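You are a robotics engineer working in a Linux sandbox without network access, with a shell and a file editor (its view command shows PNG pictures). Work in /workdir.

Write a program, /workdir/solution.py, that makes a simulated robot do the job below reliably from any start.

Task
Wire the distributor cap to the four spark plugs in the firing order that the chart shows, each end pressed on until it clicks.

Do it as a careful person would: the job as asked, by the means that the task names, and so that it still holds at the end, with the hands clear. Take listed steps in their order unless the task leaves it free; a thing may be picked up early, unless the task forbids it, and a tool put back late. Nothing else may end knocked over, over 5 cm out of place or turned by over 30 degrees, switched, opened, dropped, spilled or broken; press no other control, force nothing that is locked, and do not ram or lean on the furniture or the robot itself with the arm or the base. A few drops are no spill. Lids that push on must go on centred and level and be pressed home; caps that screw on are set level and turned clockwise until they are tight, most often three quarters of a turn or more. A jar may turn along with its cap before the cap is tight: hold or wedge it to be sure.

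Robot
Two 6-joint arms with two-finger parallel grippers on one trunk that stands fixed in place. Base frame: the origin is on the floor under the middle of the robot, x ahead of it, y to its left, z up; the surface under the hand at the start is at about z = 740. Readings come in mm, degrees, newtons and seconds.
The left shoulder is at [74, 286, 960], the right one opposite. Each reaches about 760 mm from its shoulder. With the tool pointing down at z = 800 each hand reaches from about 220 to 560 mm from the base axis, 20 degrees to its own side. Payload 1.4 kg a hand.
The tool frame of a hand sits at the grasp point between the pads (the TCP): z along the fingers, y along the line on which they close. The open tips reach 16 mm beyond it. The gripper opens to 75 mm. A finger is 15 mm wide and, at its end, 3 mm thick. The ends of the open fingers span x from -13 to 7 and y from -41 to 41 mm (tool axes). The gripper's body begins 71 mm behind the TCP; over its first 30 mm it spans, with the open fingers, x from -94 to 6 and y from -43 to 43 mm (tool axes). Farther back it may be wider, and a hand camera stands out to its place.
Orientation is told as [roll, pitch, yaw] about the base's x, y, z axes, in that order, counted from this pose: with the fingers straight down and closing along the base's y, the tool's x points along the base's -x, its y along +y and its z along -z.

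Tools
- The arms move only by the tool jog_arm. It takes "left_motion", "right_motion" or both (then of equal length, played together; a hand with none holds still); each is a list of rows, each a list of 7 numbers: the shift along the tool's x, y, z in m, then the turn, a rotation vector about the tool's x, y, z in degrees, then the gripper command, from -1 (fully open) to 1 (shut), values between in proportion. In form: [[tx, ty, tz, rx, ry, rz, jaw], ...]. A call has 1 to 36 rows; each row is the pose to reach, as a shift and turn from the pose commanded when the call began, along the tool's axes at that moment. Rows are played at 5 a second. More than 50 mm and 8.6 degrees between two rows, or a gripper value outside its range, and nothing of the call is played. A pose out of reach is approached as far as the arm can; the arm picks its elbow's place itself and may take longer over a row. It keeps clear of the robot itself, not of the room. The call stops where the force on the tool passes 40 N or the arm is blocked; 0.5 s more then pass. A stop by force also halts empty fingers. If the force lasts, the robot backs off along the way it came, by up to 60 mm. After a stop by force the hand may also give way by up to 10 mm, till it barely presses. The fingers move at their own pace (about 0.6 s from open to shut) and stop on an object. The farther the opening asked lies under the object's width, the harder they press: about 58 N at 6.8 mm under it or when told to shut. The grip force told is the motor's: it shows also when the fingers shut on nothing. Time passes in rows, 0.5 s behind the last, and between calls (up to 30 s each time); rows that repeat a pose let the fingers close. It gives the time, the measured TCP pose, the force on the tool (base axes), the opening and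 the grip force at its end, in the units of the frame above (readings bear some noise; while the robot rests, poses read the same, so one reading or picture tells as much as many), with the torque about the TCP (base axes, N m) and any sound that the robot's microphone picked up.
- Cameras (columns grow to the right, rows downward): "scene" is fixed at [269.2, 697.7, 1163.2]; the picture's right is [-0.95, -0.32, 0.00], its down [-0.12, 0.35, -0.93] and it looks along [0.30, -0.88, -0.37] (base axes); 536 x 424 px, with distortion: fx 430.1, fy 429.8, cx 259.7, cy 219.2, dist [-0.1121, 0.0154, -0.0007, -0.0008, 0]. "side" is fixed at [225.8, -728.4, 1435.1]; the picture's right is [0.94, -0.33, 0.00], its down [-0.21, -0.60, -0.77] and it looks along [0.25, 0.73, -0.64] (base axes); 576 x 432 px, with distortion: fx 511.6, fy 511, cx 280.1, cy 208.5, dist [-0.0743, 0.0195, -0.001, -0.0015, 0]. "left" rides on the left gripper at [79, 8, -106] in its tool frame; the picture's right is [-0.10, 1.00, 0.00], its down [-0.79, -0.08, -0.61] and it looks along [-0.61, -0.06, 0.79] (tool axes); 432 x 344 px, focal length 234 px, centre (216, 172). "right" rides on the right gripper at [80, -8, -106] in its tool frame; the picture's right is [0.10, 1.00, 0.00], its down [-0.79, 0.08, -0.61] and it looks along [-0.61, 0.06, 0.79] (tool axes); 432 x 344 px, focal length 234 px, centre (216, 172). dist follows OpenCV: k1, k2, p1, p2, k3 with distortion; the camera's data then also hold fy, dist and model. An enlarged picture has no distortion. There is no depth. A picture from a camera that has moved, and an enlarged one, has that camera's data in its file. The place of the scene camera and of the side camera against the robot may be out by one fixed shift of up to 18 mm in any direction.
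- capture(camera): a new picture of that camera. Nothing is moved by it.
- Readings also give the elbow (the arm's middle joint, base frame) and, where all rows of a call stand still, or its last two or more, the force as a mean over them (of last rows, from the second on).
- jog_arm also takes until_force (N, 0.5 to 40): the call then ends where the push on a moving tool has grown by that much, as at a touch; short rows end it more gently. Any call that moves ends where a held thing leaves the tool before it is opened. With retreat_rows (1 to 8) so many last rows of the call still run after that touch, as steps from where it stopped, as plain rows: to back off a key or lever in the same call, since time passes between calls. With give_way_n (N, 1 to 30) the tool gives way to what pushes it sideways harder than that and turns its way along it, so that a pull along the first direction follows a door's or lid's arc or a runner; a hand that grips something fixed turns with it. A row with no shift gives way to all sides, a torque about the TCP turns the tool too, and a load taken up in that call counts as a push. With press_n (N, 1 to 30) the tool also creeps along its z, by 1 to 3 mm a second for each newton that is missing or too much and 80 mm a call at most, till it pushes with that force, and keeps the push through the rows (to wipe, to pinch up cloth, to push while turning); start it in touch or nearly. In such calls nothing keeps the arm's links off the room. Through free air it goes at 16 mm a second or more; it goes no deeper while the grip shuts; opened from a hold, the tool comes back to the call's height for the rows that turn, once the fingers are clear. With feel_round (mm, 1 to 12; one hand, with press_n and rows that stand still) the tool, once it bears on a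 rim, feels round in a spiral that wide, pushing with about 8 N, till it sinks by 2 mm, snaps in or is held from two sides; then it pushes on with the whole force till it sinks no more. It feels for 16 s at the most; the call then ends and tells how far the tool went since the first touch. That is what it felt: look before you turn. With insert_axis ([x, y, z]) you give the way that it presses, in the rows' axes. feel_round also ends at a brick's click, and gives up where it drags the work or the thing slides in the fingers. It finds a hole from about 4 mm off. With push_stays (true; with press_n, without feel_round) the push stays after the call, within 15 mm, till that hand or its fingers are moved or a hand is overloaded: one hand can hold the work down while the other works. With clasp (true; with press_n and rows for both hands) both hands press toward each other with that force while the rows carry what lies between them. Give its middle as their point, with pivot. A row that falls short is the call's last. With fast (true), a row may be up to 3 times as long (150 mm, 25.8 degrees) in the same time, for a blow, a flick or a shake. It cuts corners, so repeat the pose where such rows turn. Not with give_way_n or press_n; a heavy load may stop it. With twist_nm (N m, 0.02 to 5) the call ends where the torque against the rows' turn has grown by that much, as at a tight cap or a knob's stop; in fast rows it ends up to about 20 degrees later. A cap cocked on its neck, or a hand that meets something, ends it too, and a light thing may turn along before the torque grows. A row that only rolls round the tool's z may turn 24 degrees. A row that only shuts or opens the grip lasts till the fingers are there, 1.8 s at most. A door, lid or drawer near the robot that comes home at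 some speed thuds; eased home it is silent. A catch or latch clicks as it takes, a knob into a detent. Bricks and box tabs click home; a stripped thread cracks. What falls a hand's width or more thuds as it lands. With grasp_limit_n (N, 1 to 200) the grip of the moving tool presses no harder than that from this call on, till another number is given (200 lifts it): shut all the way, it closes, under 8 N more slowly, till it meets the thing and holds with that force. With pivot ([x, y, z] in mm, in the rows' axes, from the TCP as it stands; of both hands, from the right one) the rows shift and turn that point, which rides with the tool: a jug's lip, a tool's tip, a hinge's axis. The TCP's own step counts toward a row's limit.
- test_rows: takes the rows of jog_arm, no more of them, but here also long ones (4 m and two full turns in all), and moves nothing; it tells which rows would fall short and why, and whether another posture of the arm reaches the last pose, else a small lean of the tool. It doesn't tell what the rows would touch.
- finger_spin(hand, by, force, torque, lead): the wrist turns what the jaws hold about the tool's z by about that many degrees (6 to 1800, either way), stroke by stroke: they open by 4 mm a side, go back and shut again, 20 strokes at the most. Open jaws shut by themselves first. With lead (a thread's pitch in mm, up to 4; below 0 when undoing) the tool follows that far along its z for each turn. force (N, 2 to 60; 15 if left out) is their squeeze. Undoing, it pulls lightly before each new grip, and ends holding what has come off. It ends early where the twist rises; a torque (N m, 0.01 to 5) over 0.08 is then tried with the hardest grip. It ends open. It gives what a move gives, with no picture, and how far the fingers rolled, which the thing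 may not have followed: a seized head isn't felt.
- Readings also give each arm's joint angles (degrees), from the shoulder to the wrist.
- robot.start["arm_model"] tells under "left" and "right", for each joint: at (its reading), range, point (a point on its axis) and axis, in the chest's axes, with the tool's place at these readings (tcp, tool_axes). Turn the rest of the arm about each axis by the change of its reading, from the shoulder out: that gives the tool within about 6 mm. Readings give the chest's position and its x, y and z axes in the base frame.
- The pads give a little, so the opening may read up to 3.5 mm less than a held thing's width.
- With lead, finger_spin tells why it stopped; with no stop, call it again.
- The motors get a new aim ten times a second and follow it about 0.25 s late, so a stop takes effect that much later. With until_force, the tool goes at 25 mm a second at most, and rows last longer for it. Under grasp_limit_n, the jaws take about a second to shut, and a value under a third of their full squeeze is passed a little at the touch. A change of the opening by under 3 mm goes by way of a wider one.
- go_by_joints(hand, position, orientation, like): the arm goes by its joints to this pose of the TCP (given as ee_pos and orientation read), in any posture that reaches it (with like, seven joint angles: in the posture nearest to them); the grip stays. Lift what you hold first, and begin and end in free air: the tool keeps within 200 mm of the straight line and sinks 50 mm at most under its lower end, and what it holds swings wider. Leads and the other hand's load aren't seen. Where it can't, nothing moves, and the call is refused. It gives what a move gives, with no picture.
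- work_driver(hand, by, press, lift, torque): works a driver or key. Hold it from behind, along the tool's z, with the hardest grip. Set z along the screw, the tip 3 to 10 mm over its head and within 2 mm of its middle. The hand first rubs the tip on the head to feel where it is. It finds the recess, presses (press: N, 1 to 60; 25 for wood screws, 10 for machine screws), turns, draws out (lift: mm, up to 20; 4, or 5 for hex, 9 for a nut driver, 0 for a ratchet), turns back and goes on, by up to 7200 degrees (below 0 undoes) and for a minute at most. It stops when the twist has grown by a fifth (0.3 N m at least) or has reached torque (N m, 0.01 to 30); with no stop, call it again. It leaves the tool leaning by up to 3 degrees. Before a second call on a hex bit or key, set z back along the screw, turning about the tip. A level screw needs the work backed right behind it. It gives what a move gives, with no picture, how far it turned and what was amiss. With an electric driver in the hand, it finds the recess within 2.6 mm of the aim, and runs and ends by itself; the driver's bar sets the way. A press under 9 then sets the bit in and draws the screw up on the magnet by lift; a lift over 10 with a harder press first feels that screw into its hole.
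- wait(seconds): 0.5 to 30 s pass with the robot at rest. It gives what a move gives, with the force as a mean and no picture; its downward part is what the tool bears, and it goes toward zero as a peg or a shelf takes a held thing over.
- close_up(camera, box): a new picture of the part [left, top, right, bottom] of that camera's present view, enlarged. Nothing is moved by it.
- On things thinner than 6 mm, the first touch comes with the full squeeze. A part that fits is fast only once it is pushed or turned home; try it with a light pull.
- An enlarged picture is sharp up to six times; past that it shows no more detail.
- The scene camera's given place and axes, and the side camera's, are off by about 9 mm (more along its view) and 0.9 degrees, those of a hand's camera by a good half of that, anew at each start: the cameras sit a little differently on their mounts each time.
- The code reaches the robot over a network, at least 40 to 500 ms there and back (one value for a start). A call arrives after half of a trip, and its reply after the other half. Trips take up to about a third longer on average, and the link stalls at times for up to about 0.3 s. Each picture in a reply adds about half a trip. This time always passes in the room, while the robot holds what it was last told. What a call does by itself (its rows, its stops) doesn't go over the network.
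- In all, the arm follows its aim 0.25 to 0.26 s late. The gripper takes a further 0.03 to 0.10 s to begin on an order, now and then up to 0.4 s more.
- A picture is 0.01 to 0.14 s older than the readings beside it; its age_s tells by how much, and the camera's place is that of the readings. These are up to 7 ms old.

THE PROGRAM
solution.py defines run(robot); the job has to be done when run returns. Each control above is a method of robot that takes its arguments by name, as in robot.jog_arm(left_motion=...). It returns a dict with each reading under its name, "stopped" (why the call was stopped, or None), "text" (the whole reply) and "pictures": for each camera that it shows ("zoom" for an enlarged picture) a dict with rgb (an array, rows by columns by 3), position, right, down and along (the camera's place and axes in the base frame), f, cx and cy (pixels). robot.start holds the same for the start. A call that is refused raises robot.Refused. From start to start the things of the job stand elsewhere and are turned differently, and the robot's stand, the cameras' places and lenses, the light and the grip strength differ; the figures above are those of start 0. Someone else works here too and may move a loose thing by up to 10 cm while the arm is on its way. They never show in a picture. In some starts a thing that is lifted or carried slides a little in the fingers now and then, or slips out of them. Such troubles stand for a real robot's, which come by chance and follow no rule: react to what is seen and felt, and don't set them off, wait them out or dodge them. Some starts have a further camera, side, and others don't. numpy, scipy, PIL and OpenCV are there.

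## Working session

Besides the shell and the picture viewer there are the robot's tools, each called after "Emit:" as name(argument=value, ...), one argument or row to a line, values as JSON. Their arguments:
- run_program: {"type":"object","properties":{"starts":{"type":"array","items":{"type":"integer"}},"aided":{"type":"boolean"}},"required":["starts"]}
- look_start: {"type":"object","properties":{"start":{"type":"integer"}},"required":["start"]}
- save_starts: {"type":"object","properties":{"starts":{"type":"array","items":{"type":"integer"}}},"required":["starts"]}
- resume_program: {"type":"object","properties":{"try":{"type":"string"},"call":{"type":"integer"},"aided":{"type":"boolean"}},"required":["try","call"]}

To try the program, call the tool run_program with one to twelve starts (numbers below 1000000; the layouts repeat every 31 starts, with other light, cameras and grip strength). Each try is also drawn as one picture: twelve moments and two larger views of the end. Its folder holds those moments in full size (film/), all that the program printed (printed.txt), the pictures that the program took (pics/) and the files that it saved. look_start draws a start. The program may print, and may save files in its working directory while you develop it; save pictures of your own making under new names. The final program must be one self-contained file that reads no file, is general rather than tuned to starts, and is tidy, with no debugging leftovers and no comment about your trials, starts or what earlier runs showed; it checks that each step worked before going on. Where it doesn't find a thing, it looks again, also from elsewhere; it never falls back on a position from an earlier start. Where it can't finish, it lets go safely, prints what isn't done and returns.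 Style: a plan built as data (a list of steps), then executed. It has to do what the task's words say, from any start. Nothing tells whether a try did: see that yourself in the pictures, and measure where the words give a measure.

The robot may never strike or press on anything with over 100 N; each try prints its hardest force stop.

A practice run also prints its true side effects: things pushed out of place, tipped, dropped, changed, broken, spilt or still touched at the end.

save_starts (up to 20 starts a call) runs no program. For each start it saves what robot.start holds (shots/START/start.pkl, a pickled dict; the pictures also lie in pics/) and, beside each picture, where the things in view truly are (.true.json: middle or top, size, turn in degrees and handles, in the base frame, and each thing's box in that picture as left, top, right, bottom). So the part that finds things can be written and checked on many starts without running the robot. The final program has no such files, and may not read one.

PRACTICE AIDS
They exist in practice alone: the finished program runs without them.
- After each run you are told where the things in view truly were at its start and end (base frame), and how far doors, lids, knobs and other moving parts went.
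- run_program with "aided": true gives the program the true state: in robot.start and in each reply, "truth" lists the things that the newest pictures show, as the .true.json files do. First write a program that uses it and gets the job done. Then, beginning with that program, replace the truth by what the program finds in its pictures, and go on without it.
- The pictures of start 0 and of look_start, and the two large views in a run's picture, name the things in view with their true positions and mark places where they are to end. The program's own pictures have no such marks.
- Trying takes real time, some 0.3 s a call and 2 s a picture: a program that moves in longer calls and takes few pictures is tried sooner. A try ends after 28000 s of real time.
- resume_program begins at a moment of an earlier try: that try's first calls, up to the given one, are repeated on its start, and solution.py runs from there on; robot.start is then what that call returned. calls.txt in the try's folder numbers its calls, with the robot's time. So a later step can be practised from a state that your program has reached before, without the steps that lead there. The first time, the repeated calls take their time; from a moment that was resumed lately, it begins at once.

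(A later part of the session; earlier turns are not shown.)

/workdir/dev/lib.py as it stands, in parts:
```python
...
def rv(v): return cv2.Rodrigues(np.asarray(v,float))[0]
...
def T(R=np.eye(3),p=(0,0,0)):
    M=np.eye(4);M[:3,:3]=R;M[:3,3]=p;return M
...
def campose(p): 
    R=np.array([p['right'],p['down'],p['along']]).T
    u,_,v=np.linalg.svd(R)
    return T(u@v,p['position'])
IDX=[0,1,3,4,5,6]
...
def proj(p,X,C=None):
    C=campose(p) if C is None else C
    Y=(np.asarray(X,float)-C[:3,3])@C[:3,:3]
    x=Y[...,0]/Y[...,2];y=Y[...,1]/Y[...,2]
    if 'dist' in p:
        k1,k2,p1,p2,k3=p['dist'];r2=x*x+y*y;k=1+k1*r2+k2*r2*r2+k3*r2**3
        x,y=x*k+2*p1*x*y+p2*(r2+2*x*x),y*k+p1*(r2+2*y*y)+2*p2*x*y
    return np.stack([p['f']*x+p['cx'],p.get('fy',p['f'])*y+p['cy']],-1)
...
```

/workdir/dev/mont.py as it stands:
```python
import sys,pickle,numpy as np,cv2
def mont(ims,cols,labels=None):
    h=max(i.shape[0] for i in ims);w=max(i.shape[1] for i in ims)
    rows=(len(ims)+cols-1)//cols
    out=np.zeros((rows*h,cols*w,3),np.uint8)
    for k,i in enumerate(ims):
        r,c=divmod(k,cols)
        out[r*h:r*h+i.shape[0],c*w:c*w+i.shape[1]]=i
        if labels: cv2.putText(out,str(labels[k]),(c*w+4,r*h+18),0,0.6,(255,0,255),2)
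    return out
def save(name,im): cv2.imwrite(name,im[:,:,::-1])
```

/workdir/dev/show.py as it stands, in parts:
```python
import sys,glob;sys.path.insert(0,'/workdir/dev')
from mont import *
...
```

View /workdir/view/a.png

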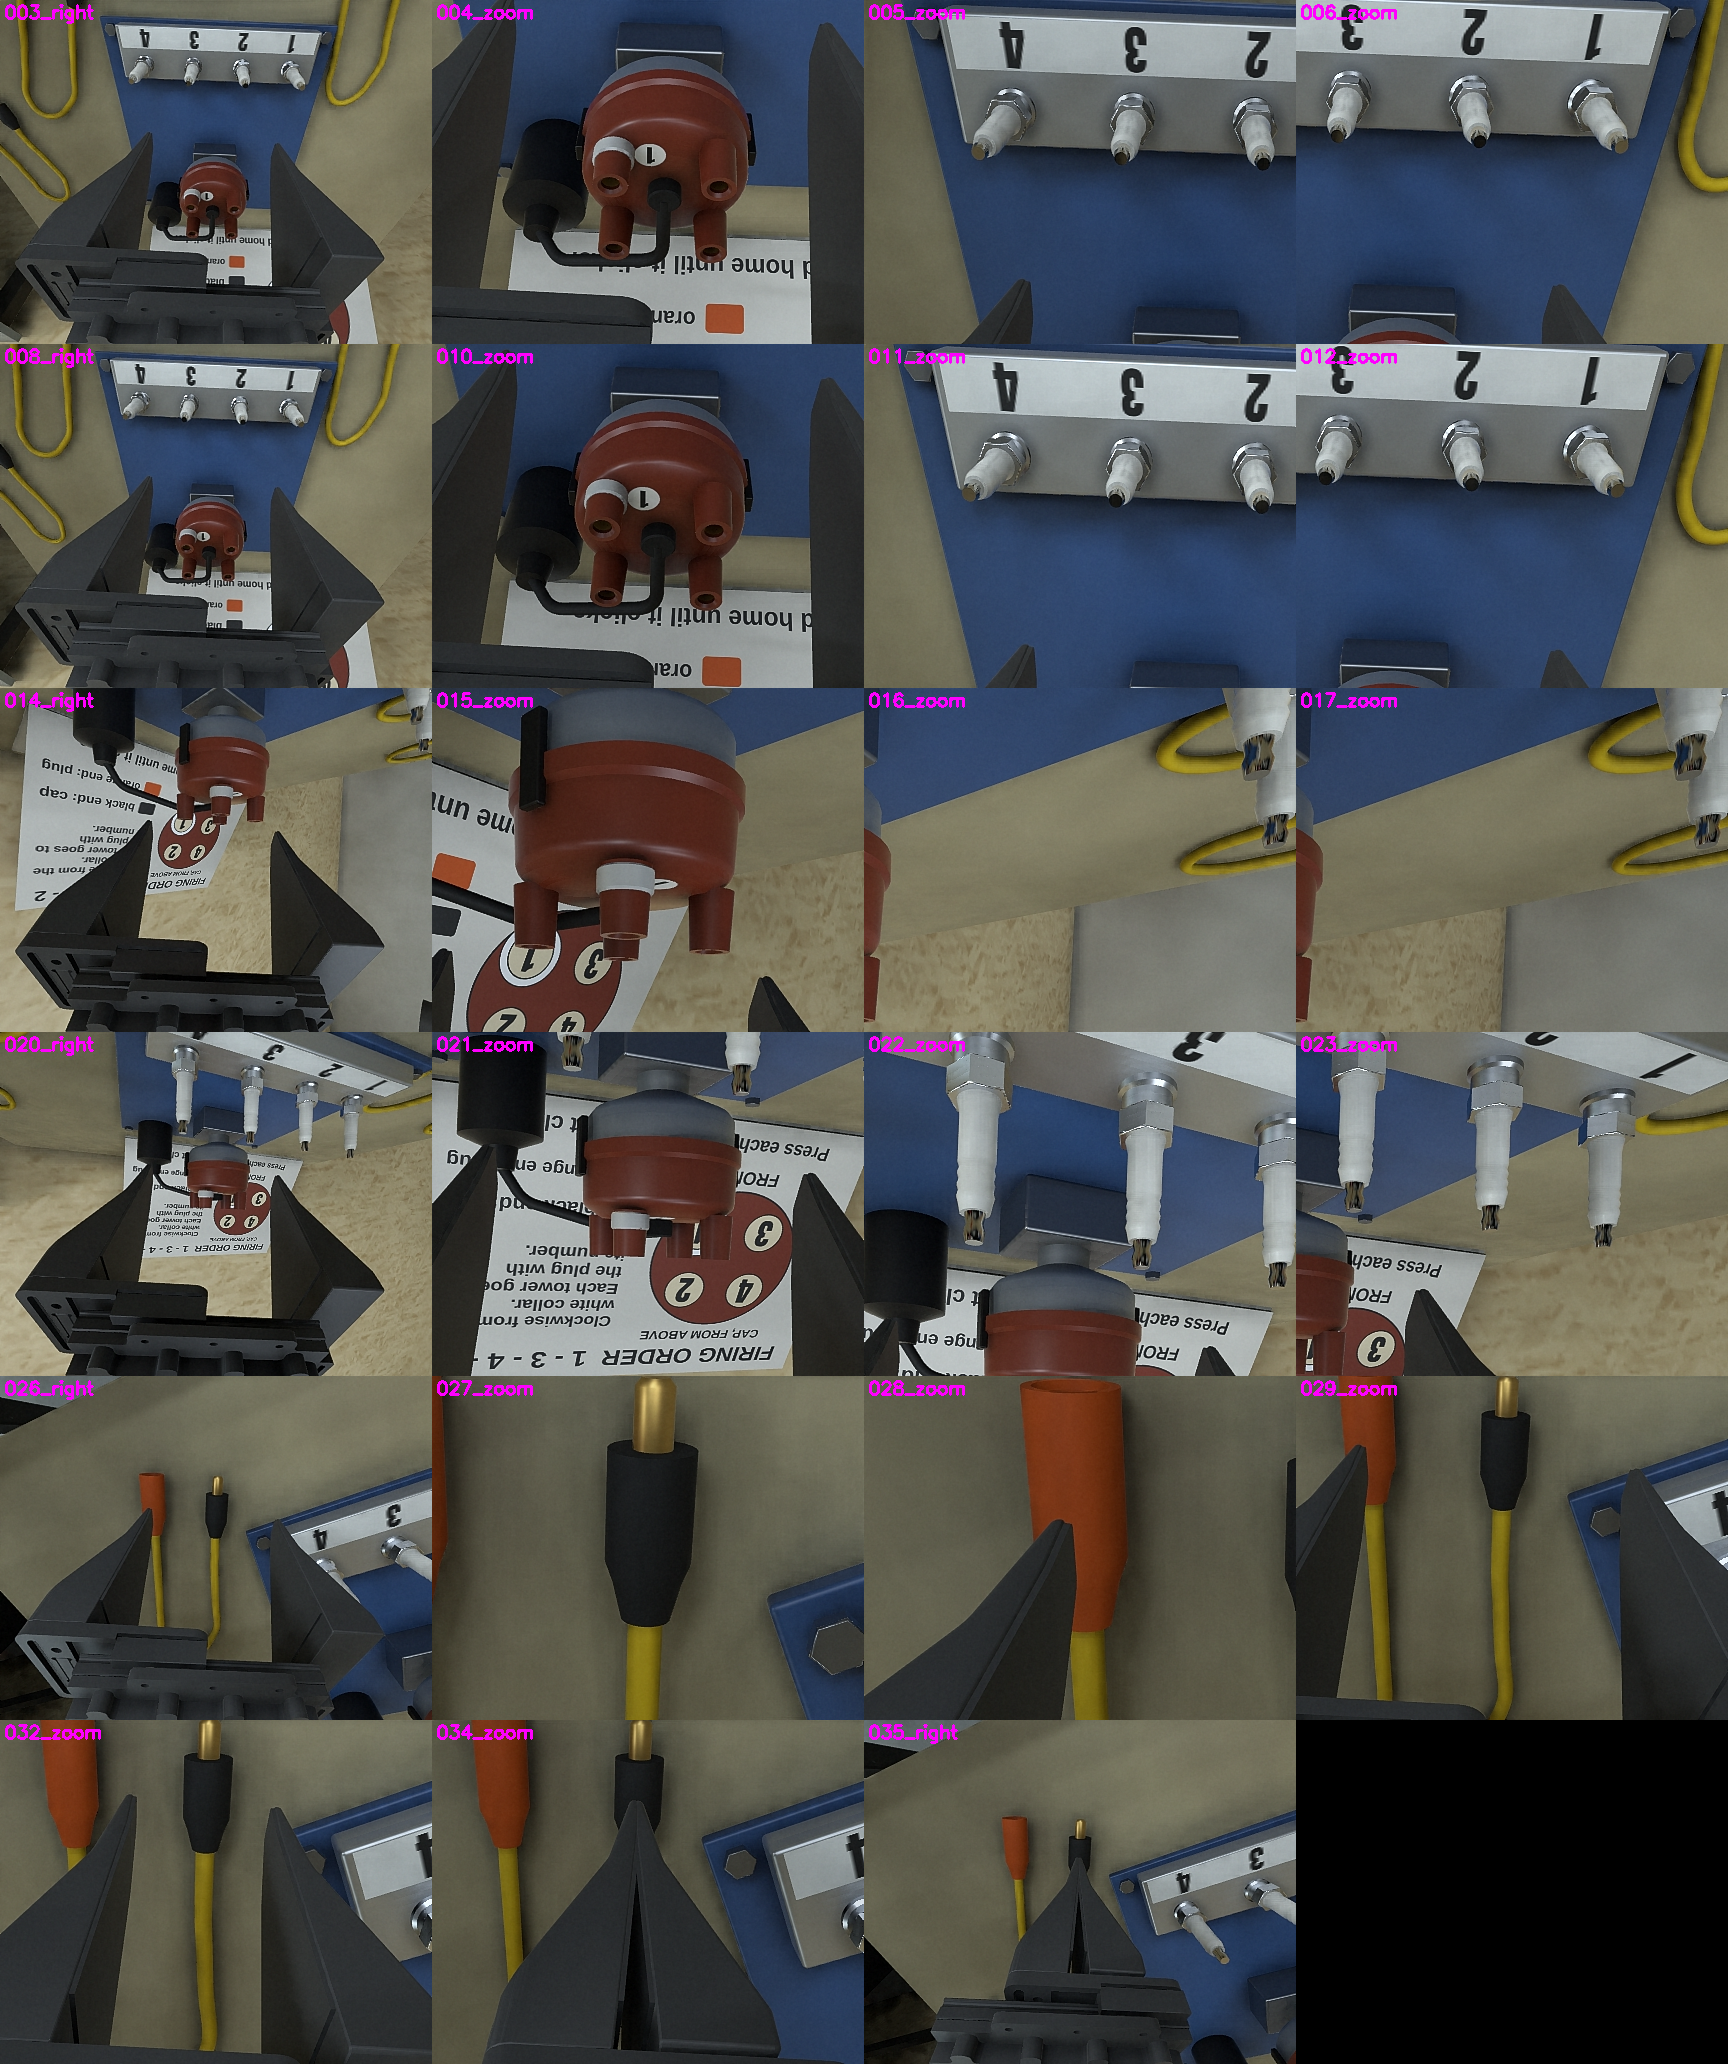

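```bash
cd /workdir; cat > dev/ba0.py <<'E'
import sys,json;sys.path.insert(0,'/workdir/dev')
from lib import *
from scipy.optimize import least_squares
np.set_printoptions(suppress=True,precision=1,linewidth=200)
def P(run,n): return json.load(open(f'/workdir/runs/{run}_start0/pics/{n}.json'))
obs=[('A',P('006','004_zoom'),(432,0),dict(T1=(610,184),T3=(718,186),T2=(614,249),T4=(711,252))),
('A',P('006','005_zoom'),(864,0),dict(P4=(978,151),P3=(1121,158),P2=(1262,163),Bfr=(927,27))),
('A',P('006','006_zoom'),(1296,0),dict(P3=(1337,134),P2=(1479,141),P1=(1621,146),Bfl=(1682,22))),
('B',P('006','015_zoom'),(432,688),dict(T2=(535,946),T1=(622,935),T4=(620,958),T3=(709,951))),
('C',P('006','022_zoom'),(864,1032),dict(P4=(973,1243),P3=(1141,1267),P2=(1277,1286),Bbl=(1152,1273))),
('C',P('006','023_zoom'),(1296,1032),dict(P3=(1353,1211),P2=(1490,1228),P1=(1603,1245))),
('C',P('006','021_zoom'),(432,1032),dict(T1=(629,1256),T3=(716,1258),T4=(679,1258))),
('S',P('003','001_zoom'),(0,0),dict(T1=(179,143),T3=(142,80),T4=(233,62),T2=(274,120),Bbr=(495,398),Cbr=(524,416))),
('S',P('003','002_zoom'),(576,0),dict(P1=(798,28),P2=(827,87),P3=(859,153),P4=(893,224),Bfr=(862,394),Cfr=(848,424),Cfl=(715,96),Rfr=(842,368),Rbr=(942,341),Rfl=(729,91))),
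('E',P('003','003_zoom'),(1152,0),dict(T1=(1459,61),T3=(1421,98),T4=(1311,87),T2=(1353,50))),
('E',P('003','004_zoom'),(0,435),dict(P1=(195,591),P2=(223,538),P3=(249,492),P4=(273,448),Bfl=(240,808),Cfl=(264,834),Cfr=(365,567),Rfl=(264,769),Rbl=(135,748),Rfr=(352,549))),
]
cams=sorted({o[0] for o in obs})
names=dict(x=545,y=-65,yaw=0,s=47,px=-120,py=0,hp=75,t=22,ht=110,f=-160,bk=90,w=115,bi=10,rf=-155,rb=-110,rw=95,rh=24)
def model(m):
    M={}
    for k,(a,b) in dict(T1=(-1,-1),T3=(-1,1),T4=(1,1),T2=(1,-1)).items():M[k]=[a*m['t'],b*m['t'],m['ht']]
    for k in range(4):M[f'P{k+1}']=[m['px'],m['py']+(1.5-k)*m['s'],m['hp']]
    for a,x,xi in [('f',m['f'],m['bi']),('b',m['bk'],-m['bi'])]:
        for c,s in [('l',1),('r',-1)]:
            M['C'+a+c]=[x,m['py']+s*m['w'],6];M['B'+a+c]=[x+xi,m['py']+s*(m['w']-m['bi']),10]
            M['R'+a+c]=[m['r'+a],m['py']+s*m['rw'],m['rh']]
    return M
def res(x,show=False):
    m=dict(zip(names,x));M=model(m);B=T(rv([0,0,np.radians(m['yaw'])]),[m['x'],m['y'],740]);d=x[len(names):].reshape(-1,6);r=[]
    for c,p,o,pts in obs:
        e=d[cams.index(c)];C=campose(p);C=T(rv(np.radians(e[3:]))@C[:3,:3],C[:3,3]+e[:3])
        for k,u in pts.items():
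            r+=list((proj(p,B[:3,:3]@M[k]+B[:3,3],C)-(np.array(u)-o))/1.5)
    for c,e in zip(cams,d): r+=list(e/([6,6,6,.6,.6,.6] if c in 'SE' else [8,8,8,3,3,3]))
    return np.array(r)
s=least_squares(res,np.r_[list(names.values()),np.zeros(6*len(cams))],loss='soft_l1')
print({k:round(v,1) for k,v in zip(names,s.x.tolist())});print(cams);print(s.x[len(names):].reshape(-1,6));print(s.fun)
E
python3 dev/ba0.py
```

```text
{'x': 555.3, 'y': -67.4, 'yaw': 0.0, 's': 52.4, 'px': -136.0, 'py': 0.1, 'hp': 80.0, 't': 23.3, 'ht': 131.8, 'f': -175.3, 'bk': 115.7, 'w': 125.7, 'bi': 10.6, 'rf': -171.3, 'rb': -121.0, 'rw': 106.4, 'rh': 22.8}
['A', 'B', 'C', 'E', 'S']
[[ 1.   8.4  0.6 -1.2 -2.4 -4.1]
 [-9.8  1.7  3.8  2.2  1.5 -3. ]
 [-4.6  2.9  1.1  3.2 -0.6 -3.2]
 [ 2.6 -1.7 -8.2 -0.2 -0.5  0.4]
 [ 3.2 -5.6  1.1  0.1  0.2 -0. ]]
[-0.4 -0.1  0.7  1.1 -0.4 -0.1  0.1  0.1  0.3  1.  -0.3 -0.2  0.4 -0.1  0.6 -1.8  0.   0.8 -0.  -0.4 -0.2 -0.3 -0.8 -0.1 -0.5 -0.2  0.6  0.2  0.2  0.  -0.3  0.  -0.2  0.4 -0.1  0.1  0.2  0.1 -0.1
  0.8  0.3 -0.8  0.   0.5  0.1 -0.3 -0.2 -0.1 -0.5  0.1  0.3 -1.1  0.7 -1.6 -0.7  1.3 -0.4  0.   0.3 -0.5 -0.4  1.2  0.4 -0.2  0.2 -0.3  0.2  0.7 -0.2  0.4 -0.1  0.6  0.1  0.6 -0.1 -0.8 -0.2 -1.1
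  0.4 -0.4  0.2 -0.3 -0.6  0.2 -0.2  0.5  0.4  0.2  0.2 -0.7 -0.   0.4 -0.3 -0.3  0.4 -0.1  0.3 -0.7 -0.2  0.4  0.4 -0.5 -1.1  1.3 -0.4 -0.8 -0.1  0.3  0.2  0.1 -0.  -0.1  0.1  1.   0.1 -0.4 -0.8
 -1.4 -1.2  0.2  0.5  0.7  0.5 -1.  -0.6  0.4  0.1  1.1 -0.2 -1.1  0.4 -0.3 -1.4 -0.3 -0.9  0.7  0.5 -0.9  0.2  0.2  0.3 -0.1]
```

```bash
cd /workdir; python3 -c "
import sys;sys.path.insert(0,'dev')
from mont import *
D=[pickle.load(open(f'shots/{i}/start.pkl','rb')) for i in range(31)]
import numpy as np
for h in ['left','right']:
    print(h,[tuple(np.median(d['pictures'][h]['rgb'][300:335,130:300].reshape(-1,3),0).astype(int).tolist()) for d in D])
I=[1,2,3,5,8,12,14,16,19,20,24,26]
save('view/a.png',mont([D[i]['pictures']['right' if k%2 else 'left']['rgb'] for k,i in enumerate(I)],4,I))
"
```

```text
left [(52, 51, 51), (39, 38, 38), (39, 41, 42), (42, 41, 41), (55, 55, 57), (47, 45, 43), (44, 45, 45), (40, 40, 40), (54, 54, 53), (61, 63, 62), (42, 42, 45), (37, 39, 40), (54, 54, 54), (40, 39, 39), (49, 45, 49), (36, 37, 36), (94, 54, 51), (54, 55, 54), (62, 65, 67), (52, 48, 44), (56, 61, 63), (47, 45, 42), (45, 43, 41), (49, 43, 39), (48, 45, 39), (44, 44, 44), (50, 48, 46), (59, 60, 58), (51, 50, 49), (97, 93, 72), (45, 45, 44)]
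right [(47, 50, 52), (47, 49, 51), (45, 50, 52), (55, 56, 58), (57, 57, 57), (51, 53, 51), (50, 50, 51), (35, 35, 33), (46, 49, 49), (54, 54, 55), (54, 55, 55), (36, 38, 38), (57, 58, 57), (45, 44, 44), (44, 44, 43), (47, 45, 44), (54, 53, 53), (63, 63, 63), (53, 52, 52), (60, 59, 57), (80, 78, 76), (54, 52, 50), (48, 48, 47), (55, 52, 49), (46, 46, 43), (48, 51, 51), (42, 44, 44), (64, 66, 65), (59, 58, 59), (48, 51, 51), (60, 61, 58)]
```

View /workdir/view/a.png

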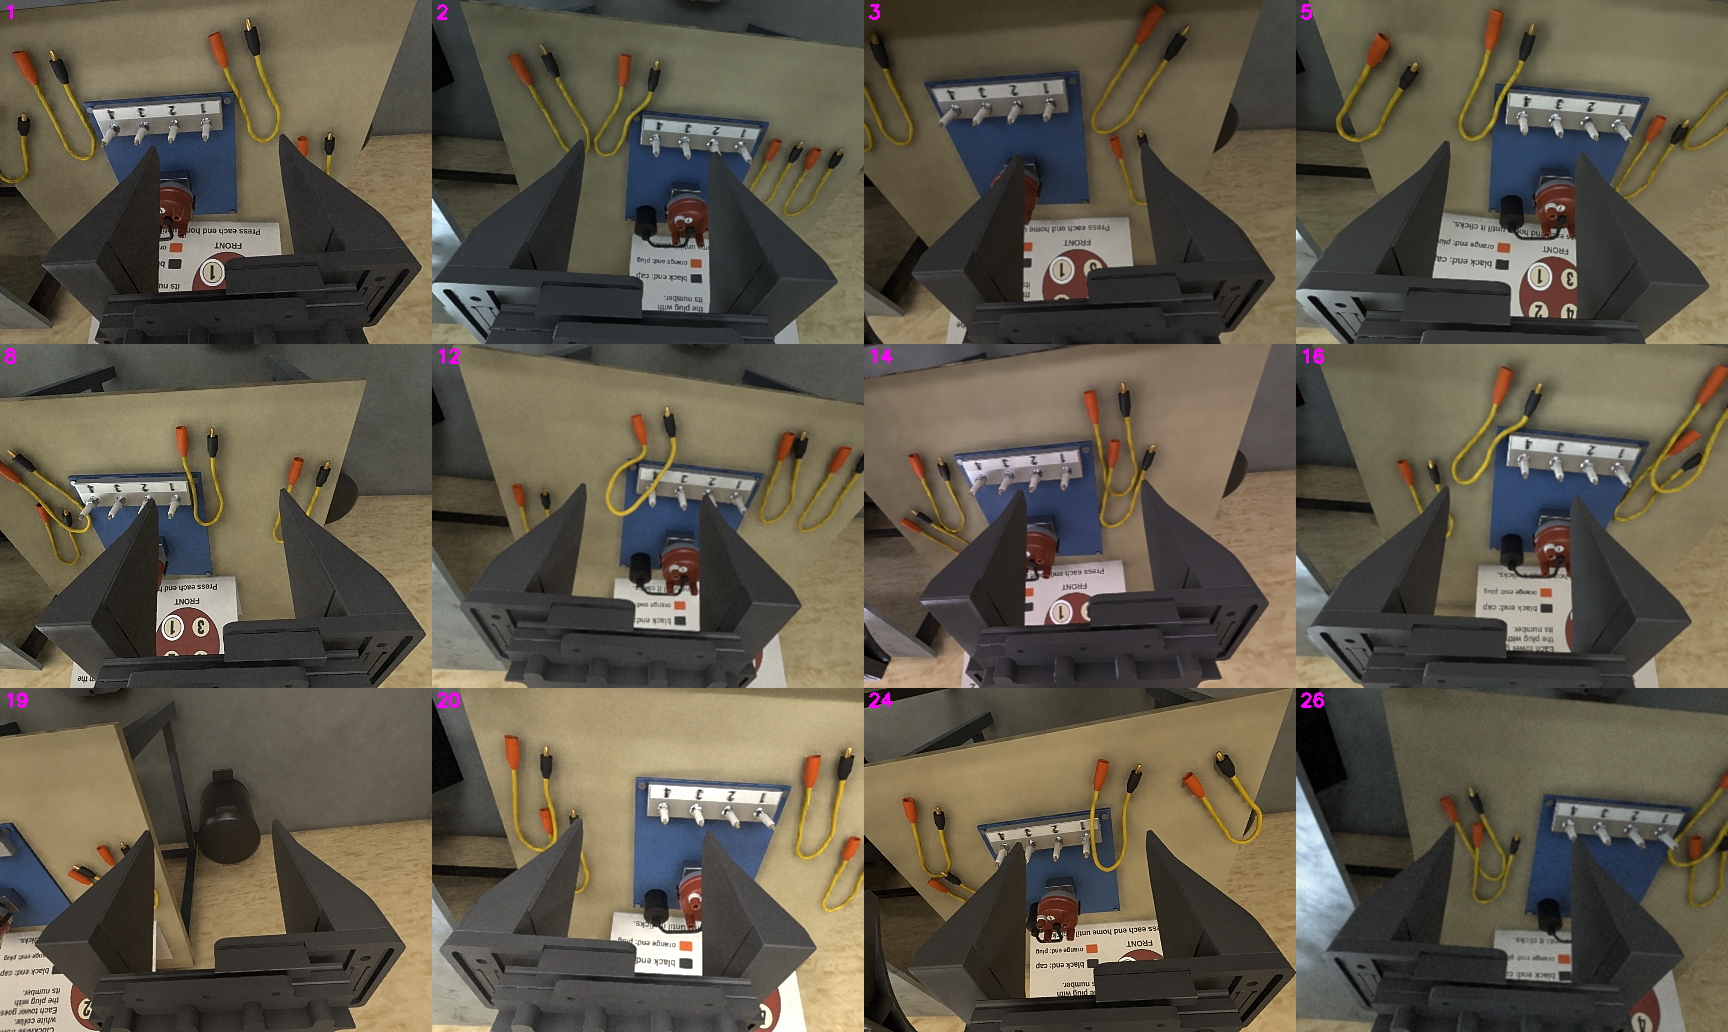

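```bash
cd /workdir; cat > dev/core.py <<'E'
import cv2
import numpy as np
from scipy.spatial.transform import Rotation

X_AXIS, Y_AXIS, UP = np.eye(3)


def unit(v):
    v = np.asarray(v, float)
    return v / np.maximum(np.linalg.norm(v, axis=-1, keepdims=True), 1e-9)


def turn(degrees):
    """Rotation matrix of a rotation vector given in degrees."""
    return cv2.Rodrigues(np.radians(np.asarray(degrees, float)))[0]


def turn_of(rotation):
    return np.degrees(Rotation.from_matrix(rotation).as_rotvec())


def frame(rotation=np.eye(3), origin=(0, 0, 0)):
    pose = np.eye(4)
    pose[:3, :3], pose[:3, 3] = rotation, origin
    return pose


def inverse(pose):
    return frame(pose[:3, :3].T, -pose[:3, :3].T @ pose[:3, 3])


def place(pose, points):
    return np.asarray(points, float) @ pose[:3, :3].T + pose[:3, 3]


def nudge(step):
    """Pose of a step: three shifts in mm, then a rotation vector in degrees."""
    return frame(turn(step[3:]), step[:3])


def step_of(pose):
    return np.r_[pose[:3, 3], turn_of(pose[:3, :3])]


def squared_up(columns):
    u, _, v = np.linalg.svd(np.array(columns, float).T)
    return u @ v


def ramp(x, low, high):
    return np.clip((x - low) / (high - low), 0, 1)


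def likeness(rgb, colour):
    """How well each pixel matches a named colour, from 0 to 1."""
    r, g, b = (rgb[..., k] + 3 for k in range(3))
    top, low = np.maximum(np.maximum(r, g), b), np.minimum(np.minimum(r, g), b)
    purity, hue = (top - low) / top, (g - b) / np.maximum(r - b, 1)
    if colour == "red":
        return ramp(r / g, 1.35, 1.7) * ramp(hue, 0.3, 0.2) * ramp(r, 14, 24)
    if colour == "orange":
        return ramp(r / g, 1.4, 1.7) * ramp(hue, 0.12, 0.2) * ramp(purity, 0.55, 0.68) * ramp(r, 25, 40)
    if colour == "yellow":
        return ramp(r / g, 1.55, 1.4) * ramp(g / b, 2.0, 2.7) * ramp(r, 25, 40)
    if colour == "blue":
        return ramp(b / r, 1.3, 1.8) * ramp(b, 18, 30)
    if colour == "white":
        return ramp(purity, 0.28, 0.16) * ramp(top, 60, 90)
    if colour == "black":
        return ramp(top, 85, 60) * ramp(top - low, 26, 14)
    if colour == "brass":
        return ramp(r / b, 1.3, 1.7)
    return np.ones_like(r)


class View:
    """A picture with its lens; `pose` takes camera axes to the world."""

    def __init__(self, picture, pose=None, balance=1.0):
        self.rgb = cv2.GaussianBlur(picture["rgb"].astype(np.float32) * np.float32(balance), (0, 0), 0.7)
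        self.size = np.array(self.rgb.shape[1::-1])
        self.focal = np.array([picture["f"], picture.get("fy", picture["f"])])
        self.centre = np.array([picture["cx"], picture["cy"]]) - 0.5
        self.dist = np.array(picture.get("dist", np.zeros(5)), float)
        told = frame(squared_up([picture[k] for k in ("right", "down", "along")]), picture["position"])
        self.pose = told if pose is None else pose

    def project(self, points):
        local = place(inverse(self.pose), points)
        flat = local[..., :2] / np.maximum(local[..., 2:], 1e-3)
        r2 = np.minimum((flat ** 2).sum(-1, keepdims=True), 2)
        return flat * (1 + self.dist[0] * r2 + self.dist[1] * r2 ** 2) * self.focal + self.centre

    def rays(self, pixels):
        flat = seen = (np.asarray(pixels, float) - self.centre) / self.focal
        for _ in range(4 if self.dist.any() else 0):
            r2 = (flat ** 2).sum(-1, keepdims=True)
            flat = seen / (1 + self.dist[0] * r2 + self.dist[1] * r2 ** 2)
        return np.concatenate([flat, np.ones_like(flat[..., :1])], -1) @ self.pose[:3, :3].T

    def on_level(self, pixels, z):
        rays, eye = self.rays(pixels), self.pose[:3, 3]
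        return eye + rays * (z - eye[2]) / np.minimum(rays[..., 2:], -1e-3)

    def shows(self, pixels, margin=0):
        return ((pixels >= margin) & (pixels <= self.size - 1 - margin)).all(-1)

    def colours(self, pixels):
        grid = np.clip(pixels, -9, 9999).astype(np.float32).reshape(-1, pixels.shape[-2], 2)
        found = cv2.remap(self.rgb, grid, None, cv2.INTER_LINEAR, borderMode=cv2.BORDER_REPLICATE)
        return found.reshape(pixels.shape[:-1] + (3,))

    def edge_profile(self, pixels, normals, colours, reach):
        """Along each normal, pixel by pixel, how much it looks like the border of that colour."""
        steps = np.arange(-reach - 4, reach + 5)
        line = pixels[:, None] + steps[:, None] * normals[:, None]
        rgb = self.colours(line)
        tone = rgb ** 0.75
        slope = np.linalg.norm(tone[:, 2:] - tone[:, :-2], axis=-1)
        match = np.zeros(rgb.shape[:2])
        for colour in set(colours):
            match[colours == colour] = likeness(rgb[colours == colour], colour)
        inner = np.maximum(match[:, 2:-6], match[:, 1:-7])
        outer = np.minimum(match[:, 6:-2], match[:, 7:-1])
        cable = likeness(rgb, "yellow")
        cable[colours == "brass"] = 0
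        clear = 1 - np.maximum(cable[:, 2:-6], cable[:, 6:-2])
        before, here, after = slope[:, 2:-4], slope[:, 3:-3], slope[:, 4:-2]
        peak = (here >= before) & (here > after) & self.shows(line[:, 4:-4], 2)
        score = peak * ramp(here, 0.7, 2.5) * (here / (here + 3)) * inner * (1 - 0.6 * outer) * clear
        exact = steps[4:-4] + 0.5 * (after - before) / np.maximum(2 * here - before - after, 1e-3)
        return score, exact


class Shape:
    """A rigid body made of upright cone sections and boxes, each of one colour."""

    def __init__(self, turned, boxes=()):
        cones = [(colour, (x, y, z0, z1, r0, r1)) for colour, (x, y), profile in turned
                 for (z0, r0), (z1, r1) in zip(profile, profile[1:]) if z1 > z0]
        self.cones = np.array([c for _, c in cones], float).reshape(-1, 6)
        self.boxes = np.array([b for _, *b in boxes], float).reshape(-1, 2, 3)
        self.colours = np.array([c for c, _ in cones] + [b[0] for b in boxes] + ["none"])

    def hit(self, eye, rays):
        """Index of the piece that each ray meets first, or -1."""
        x, y, z0, z1, r0, r1 = self.cones.T
        dx, dy, dz = (rays[:, k:k + 1] + 1e-9 for k in range(3))
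        ox, oy, taper = eye[0] - x, eye[1] - y, (r1 - r0) / (z1 - z0)
        radius = r0 + taper * (eye[2] - z0)
        a = dx ** 2 + dy ** 2 - (taper * dz) ** 2
        b = ox * dx + oy * dy - radius * taper * dz
        root = b ** 2 - a * (ox ** 2 + oy ** 2 - radius ** 2)
        t = (-b - np.sqrt(np.maximum(root, 0))) / a
        z = eye[2] + t * dz
        depth = np.where((root > 0) & (t > 0) & (z > z0) & (z < z1), t, np.inf)
        for level, r in ((z0, r0), (z1, r1)):
            t = (level - eye[2]) / dz
            depth = np.minimum(depth, np.where((t > 0) & (np.hypot(ox + t * dx, oy + t * dy) < r), t, np.inf))
        t = (self.boxes - eye) / (rays[:, None, None] + 1e-9)
        enter, leave = t.min(2).max(-1), t.max(2).min(-1)
        depth = np.c_[depth, np.where((enter < leave) & (enter > 0), enter, np.inf)]
        return np.where(np.isfinite(depth.min(1)), depth.argmin(1), -1)

    def curves(self, eye, gap):
        """Points, tangents and pieces of all curves that may show as an outline from `eye`."""
        found = []

        def line(piece, a, b):
            count = int(np.linalg.norm(b - a) / (gap * np.linalg.norm((a + b) / 2 - eye)) + 0.5)
            along = (np.arange(count)[:, None] + 0.5) / max(count, 1)
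            found.append((a + along * (b - a), np.tile(unit(b - a), (count, 1)), np.full(count, piece)))

        for piece, (x, y, z0, z1, r0, r1) in enumerate(self.cones):
            for z, r in ((z0, r0), (z1, r1)):
                count = int(2 * np.pi * r / (gap * np.linalg.norm(eye - (x, y, z)))) + 1
                angle = np.arange(count) * 2 * np.pi / count
                cos, sin, zero = np.cos(angle), np.sin(angle), np.zeros(count)
                found.append((np.c_[x + r * cos, y + r * sin, z + zero], np.c_[-sin, cos, zero], np.full(count, piece)))
            graze = (r0 + (r1 - r0) * (eye[2] - z0) / (z1 - z0)) / np.hypot(eye[0] - x, eye[1] - y)
            for side in (-1, 1) if abs(graze) < 1 else ():
                angle = np.arctan2(eye[1] - y, eye[0] - x) + side * np.arccos(graze)
                out = np.array([np.cos(angle), np.sin(angle), 0])
                line(piece, (x, y, z0) + r0 * out, (x, y, z1) + r1 * out)
        for piece, box in enumerate(self.boxes, len(self.cones)):
            for corner in np.ndindex(2, 2, 2):
                for axis in np.flatnonzero(np.array(corner) == 0):
                    line(piece, box[corner, (0, 1, 2)], box[corner + (np.arange(3) == axis), (0, 1, 2)])
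        return [np.concatenate(part) for part in zip(*found)]

    def outline(self, view, pose, spacing=5):
        """Visible outline points in the shape's frame, their outward picture normals and pieces."""
        back = inverse(pose)
        eye = place(back, view.pose[:3, 3])
        points, tangents, pieces = self.curves(eye, spacing / view.focal[0])
        pixels = view.project(place(pose, points))
        along = view.project(place(pose, points + 0.2 * tangents)) - pixels
        scale = 0.2 * view.focal[0] / np.linalg.norm(points - eye, axis=1)
        keep = view.shows(pixels, 3) & (np.linalg.norm(along, axis=1) > 0.3 * scale)
        keep &= ~np.isin(self.colours[pieces], ["plain"])
        points, pieces, pixels = points[keep], pieces[keep], pixels[keep]
        normals = unit(along[keep]) @ np.array([[0, 1], [-1, 0]])
        one, other = (self.hit(eye, view.rays(pixels + s * normals) @ back[:3, :3].T) for s in (-0.3, 0.3))
        inward = (one == pieces) & (self.colours[other] != self.colours[pieces])
        outward = (other == pieces) & (self.colours[one] != self.colours[pieces])
        keep = inward | outward
        return points[keep], (normals * np.where(inward, 1, -1)[:, None])[keep], pieces[keep]


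def match_edges(view, world, normals, colours, reach):
    """For outline points, the offset in pixels to the likeliest edge and how much it counts."""
    score, exact = view.edge_profile(view.project(world), normals, colours, reach)
    best = (score * np.exp(-0.5 * (exact / (0.8 * reach)) ** 2)).argmax(1)
    rows = np.arange(len(best))
    return exact[rows, best], ramp(score[rows, best], 0.05, 0.4)


def fit(shape, pose, views, spread, reaches, pivot=np.eye(4)):
    """Fits a shape's outline to views, holding it near `pose` within `spread` (a step at `pivot`)."""
    step, spread = np.zeros(6), np.asarray(spread, float)

    def moved(by):
        return pose @ pivot @ nudge(by) @ inverse(pivot)

    for reach in reaches:
        terms = []
        for view in views:
            points, normals, pieces = shape.outline(view, moved(step))
            if len(points):
                world = place(moved(step), points)
                offset, weight = match_edges(view, world, normals, shape.colours[pieces], reach)
                terms.append((view, points, normals, (view.project(world) * normals).sum(1) + offset, weight))
        if not terms:
            return pose, 0.0, np.diag(spread ** -2)
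        found = np.concatenate([t[4] for t in terms])

        def misses(by):
            at = moved(by)
            return np.concatenate([(v.project(place(at, p)) * n).sum(1) - goal for v, p, n, goal, _ in terms])

        for width in (0.5, 0.35, 0.25, 0.2):
            miss = misses(step)
            slopes = np.array([(misses(step + 0.01 * e) - miss) / 0.01 for e in np.eye(6)]).T
            noise = max(0.6, width * reach)
            weight = found / (1 + (miss / noise) ** 2) ** 2 / (2 * noise) ** 2
            certainty = slopes.T @ (slopes * weight[:, None]) + np.diag(spread ** -2)
            step = step - np.linalg.solve(certainty, slopes.T @ (weight * miss) + step / spread ** 2)
    support = (found * (np.abs(misses(step)) < 1.2)).mean()
    return moved(step), support, certainty
E
cat > dev/bm.py <<'E'
from core import *
PAR=dict(s=52,px=-135,hp=80,t=23.2,ht=131,f=-174,bk=115,w=125,ph=6,rf=-170,rb=-120,rw=106,rh=23,
 rt1=7,rt0=8,hc=111,rc=41,rcs=37.5,hcs=107,rcb=42,rband=43.5,hb0=77,hb1=86,rcol=9.3,hcol=119,
 rins=5.5,hins=72,hhex=40,rterm=3,cx=70,cy=-75,cr=23,ch=70,rg=40,hg=60,bw=26,bh=34,lf=-168,lb=-150,lw=100,rins1=5.3)
def board(m):
    g=lambda k:m[k]
    T=[]
    for k in range(4):
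        xy=(m['px'],(1.5-k)*m['s'])
        T+=[('plain',xy,[(m['rh'],9.5),(m['hhex'],9)]),('white',xy,[(m['hhex'],m['rins']),(m['hins'],m['rins1'])]),('metal',xy,[(m['hins'],m['rterm']),(m['hp'],m['rterm'])])]
    for a in(-1,1):
        for b in(-1,1): T.append(('red',(a*m['t'],b*m['t']),[(m['hc']-2,m['rt0']),(m['ht'],m['rt1'])]))
    T.append(('white',(-m['t'],-m['t']),[(m['hc'],m['rcol']),(m['hcol'],m['rcol'])]))
    T.append(('red',(0,0),[(m['hb0'],m['rband']),(m['hb1'],m['rband']),(m['hb1'],m['rcb']),(m['hcs'],m['rc']),(m['hc'],m['rcs'])]))
    T.append(('plain',(0,0),[(m['bh'],13),(50,13),(m['hg'],m['rg']),(m['hb0'],m['rg'])]))
    T.append(('plain',(0,0),[(m['hc'],7),(m['hc']+10,7)]))
    T.append(('black',(m['cx'],m['cy']),[(m['ph'],m['cr']),(m['ch'],m['cr'])]))
    B=[('blue',(m['f'],-m['w'],0),(m['bk'],m['w'],m['ph'])),('plain',(m['rf'],-m['rw'],m['ph']),(m['rb'],m['rw'],m['rh'])),('plain',(-m['bw'],-m['bw'],m['ph']),(m['bw'],m['bw'],m['bh'])),
       ('white',(m['lf'],-m['lw'],m['rh']),(m['lb'],m['lw'],m['rh']+0.1))]
    return Shape(T,B)
def draw(view,shape,pose,sc=2,reach=3):
    im=cv2.resize(np.clip(view.rgb,0,255).astype(np.uint8),None,fx=sc,fy=sc,interpolation=cv2.INTER_CUBIC)
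    return overlay(im,view,shape,pose,sc,reach)
def overlay(im,view,shape,pose,sc,reach=3):
    p,n,k=shape.outline(view,pose)
    if len(p):
        w=place(pose,p);o,wt=match_edges(view,w,n,shape.colours[k],reach)
        for u,a,b in zip(view.project(w),o,wt):
            cv2.circle(im,tuple(int(round(x*4)) for x in (u+.5)*sc-.5),4,(0,255,0) if b>.5 and abs(a)<1.2 else (255,0,255),-1,shift=2)
    return im
E
cat > dev/t1.py <<'E'
import sys,json,time;sys.path.insert(0,'/workdir/dev')
from bm import *
from mont import *
np.set_printoptions(suppress=True,precision=1,linewidth=200)
def P(run,n):
    f=f'/workdir/runs/{run}_start0/pics/{n}';p=json.load(open(f+'.json'));p['rgb']=cv2.imread(f+'.png')[:,:,::-1];return p
S=board(PAR);B=frame(origin=[555,-67,740]);ims=[]
for run,n,e in [('006','003_right',[1,8.4,.6,-1.2,-2.4,-4.1]),('006','004_zoom',[1,8.4,.6,-1.2,-2.4,-4.1]),('006','015_zoom',[-9.8,1.7,3.8,2.2,1.5,-3]),('006','022_zoom',[-4.6,2.9,1.1,3.2,-.6,-3.2])]:
    v=View(P(run,n));e=np.array(e);v.pose=frame(turn(e[3:])@v.pose[:3,:3],v.pose[:3,3]+e[:3])
    t=time.time();G,s,_=fit(S,B,[v],[2,2,2,.5,.5,.5],[4,3,2],inverse(B)@v.pose);print(s,time.time()-t,step_of(inverse(B)@G))
    ims.append(draw(v,S,G))
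save('/workdir/view/a.png',mont(ims,2))
E
python3 dev/t1.py
```

```text
0.6371320722350131 0.04388141632080078 [-0.7 -0.2  2.2  0.  -0.  -0. ]
0.4052537893064812 0.0470428466796875 [ 0.6 -0.7  0.6 -0.4 -0.3  0.2]
0.38094976617300363 0.04507732391357422 [ 1.2  1.3  0.1  0.3 -0.1  0. ]
0.38913079513277615 0.04368138313293457 [-1.5  0.6 -1.   0.2  0.4  0.3]
```

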